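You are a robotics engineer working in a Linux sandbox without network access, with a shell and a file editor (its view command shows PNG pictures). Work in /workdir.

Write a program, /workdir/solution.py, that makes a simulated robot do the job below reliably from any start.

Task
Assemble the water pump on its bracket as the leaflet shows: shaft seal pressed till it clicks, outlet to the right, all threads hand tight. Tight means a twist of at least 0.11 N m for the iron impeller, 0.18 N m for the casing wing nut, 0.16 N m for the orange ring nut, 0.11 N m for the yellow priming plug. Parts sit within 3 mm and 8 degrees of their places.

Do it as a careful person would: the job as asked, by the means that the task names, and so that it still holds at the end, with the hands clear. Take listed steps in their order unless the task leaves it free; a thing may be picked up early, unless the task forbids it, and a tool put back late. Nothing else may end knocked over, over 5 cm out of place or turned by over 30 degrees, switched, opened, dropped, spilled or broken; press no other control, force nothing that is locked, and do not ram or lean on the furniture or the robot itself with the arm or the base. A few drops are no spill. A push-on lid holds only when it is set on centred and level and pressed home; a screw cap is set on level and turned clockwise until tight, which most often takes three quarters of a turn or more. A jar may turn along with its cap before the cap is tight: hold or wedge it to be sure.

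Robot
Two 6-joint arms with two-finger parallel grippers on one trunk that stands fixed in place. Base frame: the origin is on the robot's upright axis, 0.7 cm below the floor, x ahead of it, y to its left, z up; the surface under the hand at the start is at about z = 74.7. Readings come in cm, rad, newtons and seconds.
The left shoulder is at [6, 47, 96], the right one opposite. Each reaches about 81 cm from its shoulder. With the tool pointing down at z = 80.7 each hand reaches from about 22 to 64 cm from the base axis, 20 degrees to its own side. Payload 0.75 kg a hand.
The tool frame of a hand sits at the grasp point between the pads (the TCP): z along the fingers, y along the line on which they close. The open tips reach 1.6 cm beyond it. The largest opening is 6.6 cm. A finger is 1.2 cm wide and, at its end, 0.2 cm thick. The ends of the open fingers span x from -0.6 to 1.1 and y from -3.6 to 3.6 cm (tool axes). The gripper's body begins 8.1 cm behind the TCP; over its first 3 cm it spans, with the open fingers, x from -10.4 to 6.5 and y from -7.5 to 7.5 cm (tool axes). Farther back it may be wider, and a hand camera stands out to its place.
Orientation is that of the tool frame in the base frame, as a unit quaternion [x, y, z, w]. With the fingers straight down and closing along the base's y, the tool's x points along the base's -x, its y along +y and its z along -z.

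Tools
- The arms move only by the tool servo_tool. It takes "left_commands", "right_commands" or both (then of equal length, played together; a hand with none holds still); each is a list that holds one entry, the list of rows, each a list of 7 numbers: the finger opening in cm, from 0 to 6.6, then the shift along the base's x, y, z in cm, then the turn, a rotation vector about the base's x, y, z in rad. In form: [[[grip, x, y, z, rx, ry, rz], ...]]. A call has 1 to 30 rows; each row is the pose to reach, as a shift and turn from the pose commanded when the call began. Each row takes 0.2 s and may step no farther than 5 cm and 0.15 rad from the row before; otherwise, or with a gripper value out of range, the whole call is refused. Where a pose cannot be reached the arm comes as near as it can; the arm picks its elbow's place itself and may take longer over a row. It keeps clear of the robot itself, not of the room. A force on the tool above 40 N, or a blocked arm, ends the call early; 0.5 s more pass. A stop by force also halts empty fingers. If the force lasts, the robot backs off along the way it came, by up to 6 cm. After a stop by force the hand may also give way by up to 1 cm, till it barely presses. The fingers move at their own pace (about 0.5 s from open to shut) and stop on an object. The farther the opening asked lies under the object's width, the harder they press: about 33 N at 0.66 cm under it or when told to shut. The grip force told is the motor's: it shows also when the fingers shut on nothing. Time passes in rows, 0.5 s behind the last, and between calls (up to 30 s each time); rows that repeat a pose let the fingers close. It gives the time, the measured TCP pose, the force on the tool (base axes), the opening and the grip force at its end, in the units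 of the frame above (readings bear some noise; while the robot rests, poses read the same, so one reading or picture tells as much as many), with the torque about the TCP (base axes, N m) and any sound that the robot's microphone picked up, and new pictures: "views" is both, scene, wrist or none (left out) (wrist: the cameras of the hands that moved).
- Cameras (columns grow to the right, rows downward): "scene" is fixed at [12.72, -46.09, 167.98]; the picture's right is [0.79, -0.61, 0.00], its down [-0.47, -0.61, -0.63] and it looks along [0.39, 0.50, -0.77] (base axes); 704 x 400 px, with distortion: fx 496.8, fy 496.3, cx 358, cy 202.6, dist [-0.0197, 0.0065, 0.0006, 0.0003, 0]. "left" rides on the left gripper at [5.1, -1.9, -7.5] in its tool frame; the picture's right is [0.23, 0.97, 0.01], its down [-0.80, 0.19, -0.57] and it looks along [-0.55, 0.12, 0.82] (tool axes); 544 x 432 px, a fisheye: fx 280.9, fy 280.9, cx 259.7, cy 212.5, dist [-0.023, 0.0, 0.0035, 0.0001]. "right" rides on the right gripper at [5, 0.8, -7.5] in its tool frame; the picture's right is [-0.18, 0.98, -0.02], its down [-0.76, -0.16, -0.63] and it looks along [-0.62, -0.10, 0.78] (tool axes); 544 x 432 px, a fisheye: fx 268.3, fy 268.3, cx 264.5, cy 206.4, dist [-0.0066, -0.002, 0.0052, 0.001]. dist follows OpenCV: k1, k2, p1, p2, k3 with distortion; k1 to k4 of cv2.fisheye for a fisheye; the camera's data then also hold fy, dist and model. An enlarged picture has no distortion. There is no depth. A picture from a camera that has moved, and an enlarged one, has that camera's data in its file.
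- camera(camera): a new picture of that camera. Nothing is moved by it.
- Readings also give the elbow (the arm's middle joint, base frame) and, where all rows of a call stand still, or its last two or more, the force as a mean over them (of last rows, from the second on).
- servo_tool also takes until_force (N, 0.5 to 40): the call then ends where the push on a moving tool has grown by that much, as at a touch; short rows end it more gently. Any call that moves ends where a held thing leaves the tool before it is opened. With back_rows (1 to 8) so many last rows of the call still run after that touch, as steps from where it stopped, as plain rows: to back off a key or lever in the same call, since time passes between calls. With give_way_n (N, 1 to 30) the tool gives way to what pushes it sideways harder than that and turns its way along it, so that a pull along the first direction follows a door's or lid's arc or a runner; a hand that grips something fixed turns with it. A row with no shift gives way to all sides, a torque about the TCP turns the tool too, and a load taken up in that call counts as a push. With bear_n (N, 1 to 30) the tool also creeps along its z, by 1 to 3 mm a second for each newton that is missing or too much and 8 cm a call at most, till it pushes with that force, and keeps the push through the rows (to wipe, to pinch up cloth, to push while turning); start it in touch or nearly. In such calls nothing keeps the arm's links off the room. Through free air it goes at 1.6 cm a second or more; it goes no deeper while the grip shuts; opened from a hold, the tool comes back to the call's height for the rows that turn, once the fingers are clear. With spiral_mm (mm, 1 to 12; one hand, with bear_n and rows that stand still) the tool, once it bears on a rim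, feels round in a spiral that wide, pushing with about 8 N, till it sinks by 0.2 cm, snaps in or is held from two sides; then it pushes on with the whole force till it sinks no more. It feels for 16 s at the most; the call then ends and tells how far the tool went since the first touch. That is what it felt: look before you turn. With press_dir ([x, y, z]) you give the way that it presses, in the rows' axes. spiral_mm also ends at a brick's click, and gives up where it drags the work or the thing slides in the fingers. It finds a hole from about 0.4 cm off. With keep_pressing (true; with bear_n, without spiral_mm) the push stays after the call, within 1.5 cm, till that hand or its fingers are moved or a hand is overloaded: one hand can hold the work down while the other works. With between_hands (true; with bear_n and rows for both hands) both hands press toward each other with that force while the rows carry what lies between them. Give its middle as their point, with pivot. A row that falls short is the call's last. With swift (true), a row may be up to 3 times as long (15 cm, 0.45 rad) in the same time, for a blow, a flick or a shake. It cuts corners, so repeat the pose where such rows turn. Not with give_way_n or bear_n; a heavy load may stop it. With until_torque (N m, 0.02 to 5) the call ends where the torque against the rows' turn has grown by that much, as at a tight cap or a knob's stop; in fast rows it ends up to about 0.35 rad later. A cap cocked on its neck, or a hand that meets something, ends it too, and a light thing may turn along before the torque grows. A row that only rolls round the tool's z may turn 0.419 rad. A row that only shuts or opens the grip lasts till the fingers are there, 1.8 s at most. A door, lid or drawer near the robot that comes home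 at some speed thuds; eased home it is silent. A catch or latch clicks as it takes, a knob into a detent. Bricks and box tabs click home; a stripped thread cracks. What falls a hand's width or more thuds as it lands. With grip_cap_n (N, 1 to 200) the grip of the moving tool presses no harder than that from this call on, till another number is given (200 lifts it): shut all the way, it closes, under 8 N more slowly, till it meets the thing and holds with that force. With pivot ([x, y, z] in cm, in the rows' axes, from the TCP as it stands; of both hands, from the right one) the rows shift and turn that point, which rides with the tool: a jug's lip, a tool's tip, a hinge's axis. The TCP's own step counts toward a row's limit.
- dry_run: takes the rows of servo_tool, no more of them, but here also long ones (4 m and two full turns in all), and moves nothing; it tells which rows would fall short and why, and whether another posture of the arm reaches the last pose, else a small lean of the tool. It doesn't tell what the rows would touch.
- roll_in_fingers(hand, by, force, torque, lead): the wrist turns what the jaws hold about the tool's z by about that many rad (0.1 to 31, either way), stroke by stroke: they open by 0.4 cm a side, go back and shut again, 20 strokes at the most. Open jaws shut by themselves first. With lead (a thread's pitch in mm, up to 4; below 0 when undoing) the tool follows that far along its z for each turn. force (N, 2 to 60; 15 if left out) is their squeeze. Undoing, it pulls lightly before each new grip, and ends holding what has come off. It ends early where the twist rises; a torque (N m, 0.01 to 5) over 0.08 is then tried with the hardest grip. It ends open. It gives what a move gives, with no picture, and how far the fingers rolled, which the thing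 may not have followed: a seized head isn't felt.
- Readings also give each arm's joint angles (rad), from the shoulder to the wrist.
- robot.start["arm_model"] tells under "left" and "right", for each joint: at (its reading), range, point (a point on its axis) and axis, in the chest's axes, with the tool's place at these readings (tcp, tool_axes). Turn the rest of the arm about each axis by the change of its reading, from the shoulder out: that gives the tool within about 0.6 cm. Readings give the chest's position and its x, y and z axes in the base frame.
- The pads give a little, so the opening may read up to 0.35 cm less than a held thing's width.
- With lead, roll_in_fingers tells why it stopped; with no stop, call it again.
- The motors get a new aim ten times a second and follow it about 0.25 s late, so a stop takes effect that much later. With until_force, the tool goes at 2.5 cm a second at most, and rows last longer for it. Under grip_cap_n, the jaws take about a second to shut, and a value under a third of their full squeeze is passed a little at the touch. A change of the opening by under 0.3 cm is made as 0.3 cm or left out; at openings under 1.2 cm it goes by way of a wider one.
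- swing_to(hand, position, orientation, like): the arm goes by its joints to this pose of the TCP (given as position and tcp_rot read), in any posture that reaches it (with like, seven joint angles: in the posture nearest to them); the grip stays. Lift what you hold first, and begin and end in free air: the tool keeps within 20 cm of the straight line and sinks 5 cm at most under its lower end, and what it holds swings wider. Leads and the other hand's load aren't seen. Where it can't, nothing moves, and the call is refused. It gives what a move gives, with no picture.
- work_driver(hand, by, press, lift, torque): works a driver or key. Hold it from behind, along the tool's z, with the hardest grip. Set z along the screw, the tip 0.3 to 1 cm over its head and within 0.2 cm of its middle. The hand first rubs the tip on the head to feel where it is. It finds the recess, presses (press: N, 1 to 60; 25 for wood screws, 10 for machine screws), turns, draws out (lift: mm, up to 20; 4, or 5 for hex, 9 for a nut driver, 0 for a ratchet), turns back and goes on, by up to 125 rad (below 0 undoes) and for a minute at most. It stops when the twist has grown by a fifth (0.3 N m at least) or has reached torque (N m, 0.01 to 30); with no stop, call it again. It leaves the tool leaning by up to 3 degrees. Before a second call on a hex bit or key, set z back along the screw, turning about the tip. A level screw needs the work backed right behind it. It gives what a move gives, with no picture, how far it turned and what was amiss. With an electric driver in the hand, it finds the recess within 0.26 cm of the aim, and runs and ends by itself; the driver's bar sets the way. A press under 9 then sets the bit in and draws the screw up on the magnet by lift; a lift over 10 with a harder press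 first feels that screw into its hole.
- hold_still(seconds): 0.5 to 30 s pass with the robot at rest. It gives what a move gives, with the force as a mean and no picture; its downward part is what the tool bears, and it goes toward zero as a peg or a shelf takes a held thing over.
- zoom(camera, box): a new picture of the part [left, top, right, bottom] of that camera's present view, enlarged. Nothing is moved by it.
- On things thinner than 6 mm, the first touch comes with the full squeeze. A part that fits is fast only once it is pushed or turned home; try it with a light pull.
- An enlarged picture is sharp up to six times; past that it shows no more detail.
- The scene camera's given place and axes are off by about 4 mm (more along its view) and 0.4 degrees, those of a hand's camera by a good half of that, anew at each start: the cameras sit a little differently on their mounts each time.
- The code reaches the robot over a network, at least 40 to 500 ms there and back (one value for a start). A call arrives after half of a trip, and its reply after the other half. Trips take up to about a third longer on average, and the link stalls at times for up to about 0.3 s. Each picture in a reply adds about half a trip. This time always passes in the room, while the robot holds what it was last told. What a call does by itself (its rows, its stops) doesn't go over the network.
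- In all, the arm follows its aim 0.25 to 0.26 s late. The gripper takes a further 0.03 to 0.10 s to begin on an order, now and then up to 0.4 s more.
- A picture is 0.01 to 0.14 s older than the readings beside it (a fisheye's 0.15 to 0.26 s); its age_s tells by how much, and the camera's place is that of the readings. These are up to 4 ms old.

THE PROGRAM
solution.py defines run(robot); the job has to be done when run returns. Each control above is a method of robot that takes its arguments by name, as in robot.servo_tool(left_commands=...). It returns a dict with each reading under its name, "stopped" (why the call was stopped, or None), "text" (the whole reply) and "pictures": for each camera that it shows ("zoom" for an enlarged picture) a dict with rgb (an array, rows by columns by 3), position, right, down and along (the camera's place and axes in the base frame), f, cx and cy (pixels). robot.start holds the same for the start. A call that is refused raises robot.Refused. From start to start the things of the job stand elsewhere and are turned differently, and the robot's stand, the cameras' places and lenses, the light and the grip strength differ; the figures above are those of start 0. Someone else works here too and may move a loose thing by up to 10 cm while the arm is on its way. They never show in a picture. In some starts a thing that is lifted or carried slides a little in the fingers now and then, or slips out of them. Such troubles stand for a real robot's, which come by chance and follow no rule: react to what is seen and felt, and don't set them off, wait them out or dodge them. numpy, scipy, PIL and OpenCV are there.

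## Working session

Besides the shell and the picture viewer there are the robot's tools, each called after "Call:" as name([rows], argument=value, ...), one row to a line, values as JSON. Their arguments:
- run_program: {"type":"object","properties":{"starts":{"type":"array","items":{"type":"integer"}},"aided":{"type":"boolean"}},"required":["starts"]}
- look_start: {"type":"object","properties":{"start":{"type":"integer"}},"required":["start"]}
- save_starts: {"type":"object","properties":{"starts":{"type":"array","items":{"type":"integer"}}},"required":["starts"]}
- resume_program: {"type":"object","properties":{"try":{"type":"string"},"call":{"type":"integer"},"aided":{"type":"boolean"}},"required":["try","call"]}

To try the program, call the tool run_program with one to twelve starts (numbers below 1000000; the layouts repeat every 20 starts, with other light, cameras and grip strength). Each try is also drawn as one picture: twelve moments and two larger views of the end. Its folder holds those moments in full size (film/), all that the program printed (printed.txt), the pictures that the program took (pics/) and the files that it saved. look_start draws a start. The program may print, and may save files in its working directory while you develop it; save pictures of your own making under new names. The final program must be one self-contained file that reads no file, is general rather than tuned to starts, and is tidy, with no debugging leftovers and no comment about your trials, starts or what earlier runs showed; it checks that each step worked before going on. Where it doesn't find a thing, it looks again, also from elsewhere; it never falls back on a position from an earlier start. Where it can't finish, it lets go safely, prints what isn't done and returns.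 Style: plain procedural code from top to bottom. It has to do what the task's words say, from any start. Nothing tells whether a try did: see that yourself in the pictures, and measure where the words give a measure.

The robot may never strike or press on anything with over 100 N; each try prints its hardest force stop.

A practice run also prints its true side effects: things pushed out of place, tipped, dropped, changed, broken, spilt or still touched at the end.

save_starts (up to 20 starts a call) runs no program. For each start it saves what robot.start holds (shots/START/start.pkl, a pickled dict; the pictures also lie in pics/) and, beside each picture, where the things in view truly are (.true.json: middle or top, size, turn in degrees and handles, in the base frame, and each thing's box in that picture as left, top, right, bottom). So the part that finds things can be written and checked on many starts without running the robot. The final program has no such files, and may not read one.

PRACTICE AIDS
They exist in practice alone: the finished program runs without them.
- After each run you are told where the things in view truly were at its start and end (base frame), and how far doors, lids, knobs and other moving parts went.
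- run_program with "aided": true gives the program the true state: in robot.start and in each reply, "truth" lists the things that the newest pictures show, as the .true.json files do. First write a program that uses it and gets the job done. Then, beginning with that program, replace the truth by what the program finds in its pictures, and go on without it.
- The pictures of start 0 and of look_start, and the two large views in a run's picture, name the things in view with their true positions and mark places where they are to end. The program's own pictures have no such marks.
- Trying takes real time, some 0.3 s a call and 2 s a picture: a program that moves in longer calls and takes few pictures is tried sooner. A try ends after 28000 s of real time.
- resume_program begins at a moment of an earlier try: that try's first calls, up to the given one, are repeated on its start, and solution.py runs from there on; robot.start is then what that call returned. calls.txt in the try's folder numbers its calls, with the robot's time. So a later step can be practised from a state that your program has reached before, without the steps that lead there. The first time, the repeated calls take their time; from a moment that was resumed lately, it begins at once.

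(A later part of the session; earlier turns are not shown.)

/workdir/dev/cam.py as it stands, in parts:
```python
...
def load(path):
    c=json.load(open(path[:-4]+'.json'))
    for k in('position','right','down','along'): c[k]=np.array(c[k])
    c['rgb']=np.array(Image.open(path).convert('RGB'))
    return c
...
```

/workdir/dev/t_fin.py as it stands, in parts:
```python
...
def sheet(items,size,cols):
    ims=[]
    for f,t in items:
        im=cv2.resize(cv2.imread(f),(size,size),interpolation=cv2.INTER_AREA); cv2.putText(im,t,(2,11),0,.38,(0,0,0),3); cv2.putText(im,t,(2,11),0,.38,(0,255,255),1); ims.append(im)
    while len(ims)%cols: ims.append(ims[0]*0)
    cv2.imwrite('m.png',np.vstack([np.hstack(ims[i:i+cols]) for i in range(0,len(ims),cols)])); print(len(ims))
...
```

```bash
cd /workdir/dev; python3 - <<'E'
import glob,cv2,numpy as np,json
from t_fin import table,sheet
print(sorted({t['name'] for f in glob.glob('../shots/0/pics/*.true.json') for t in json.load(open(f))['things']}))
items=[]
for s in (460,462,464,465,467,469,470,472,474,478):
    f=sorted(glob.glob(f'/workdir/runs/046_start{s}/film/*'))[-1]
    im=cv2.imread(f); h,sa,v=cv2.split(cv2.cvtColor(im,cv2.COLOR_BGR2HSV))
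    blue=((h>95)&(h<120)&(sa>110)&(v>50)).astype(np.float32); org=((h>4)&(h<18)&(sa>150)&(v>150)).astype(np.float32)
    sc=cv2.GaussianBlur(blue,(0,0),12)*np.sqrt(cv2.GaussianBlur(org,(0,0),8))
    y,x=np.unravel_index(sc.argmax(),sc.shape)
    c=cv2.resize(cv2.getRectSubPix(im,(130,130),(float(x),float(y+10))),(300,300),interpolation=cv2.INTER_CUBIC)
    cv2.imwrite(f'end{s}.png',c); items.append((f'end{s}.png',str(s)))
sheet(items,300,5)
E
```

```text
['blue pump casing', 'brass shim', 'casing wing nut', 'check valve', 'cream diffuser', 'green plug washer', 'grey hose tail', 'iron impeller', 'large casing gasket', 'orange ring nut', 'red neck ring', 'shaft seal', 'yellow priming plug', 'yellow tee spanner']
10
```

View /workdir/dev/m.png

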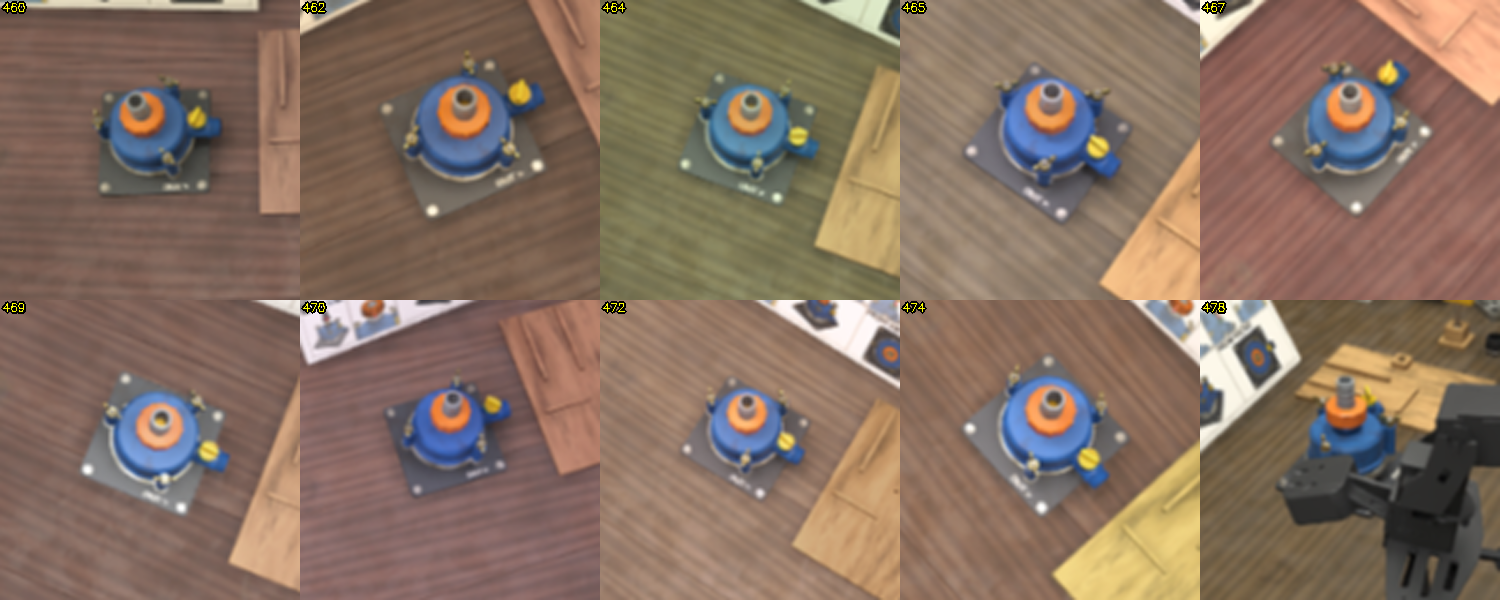

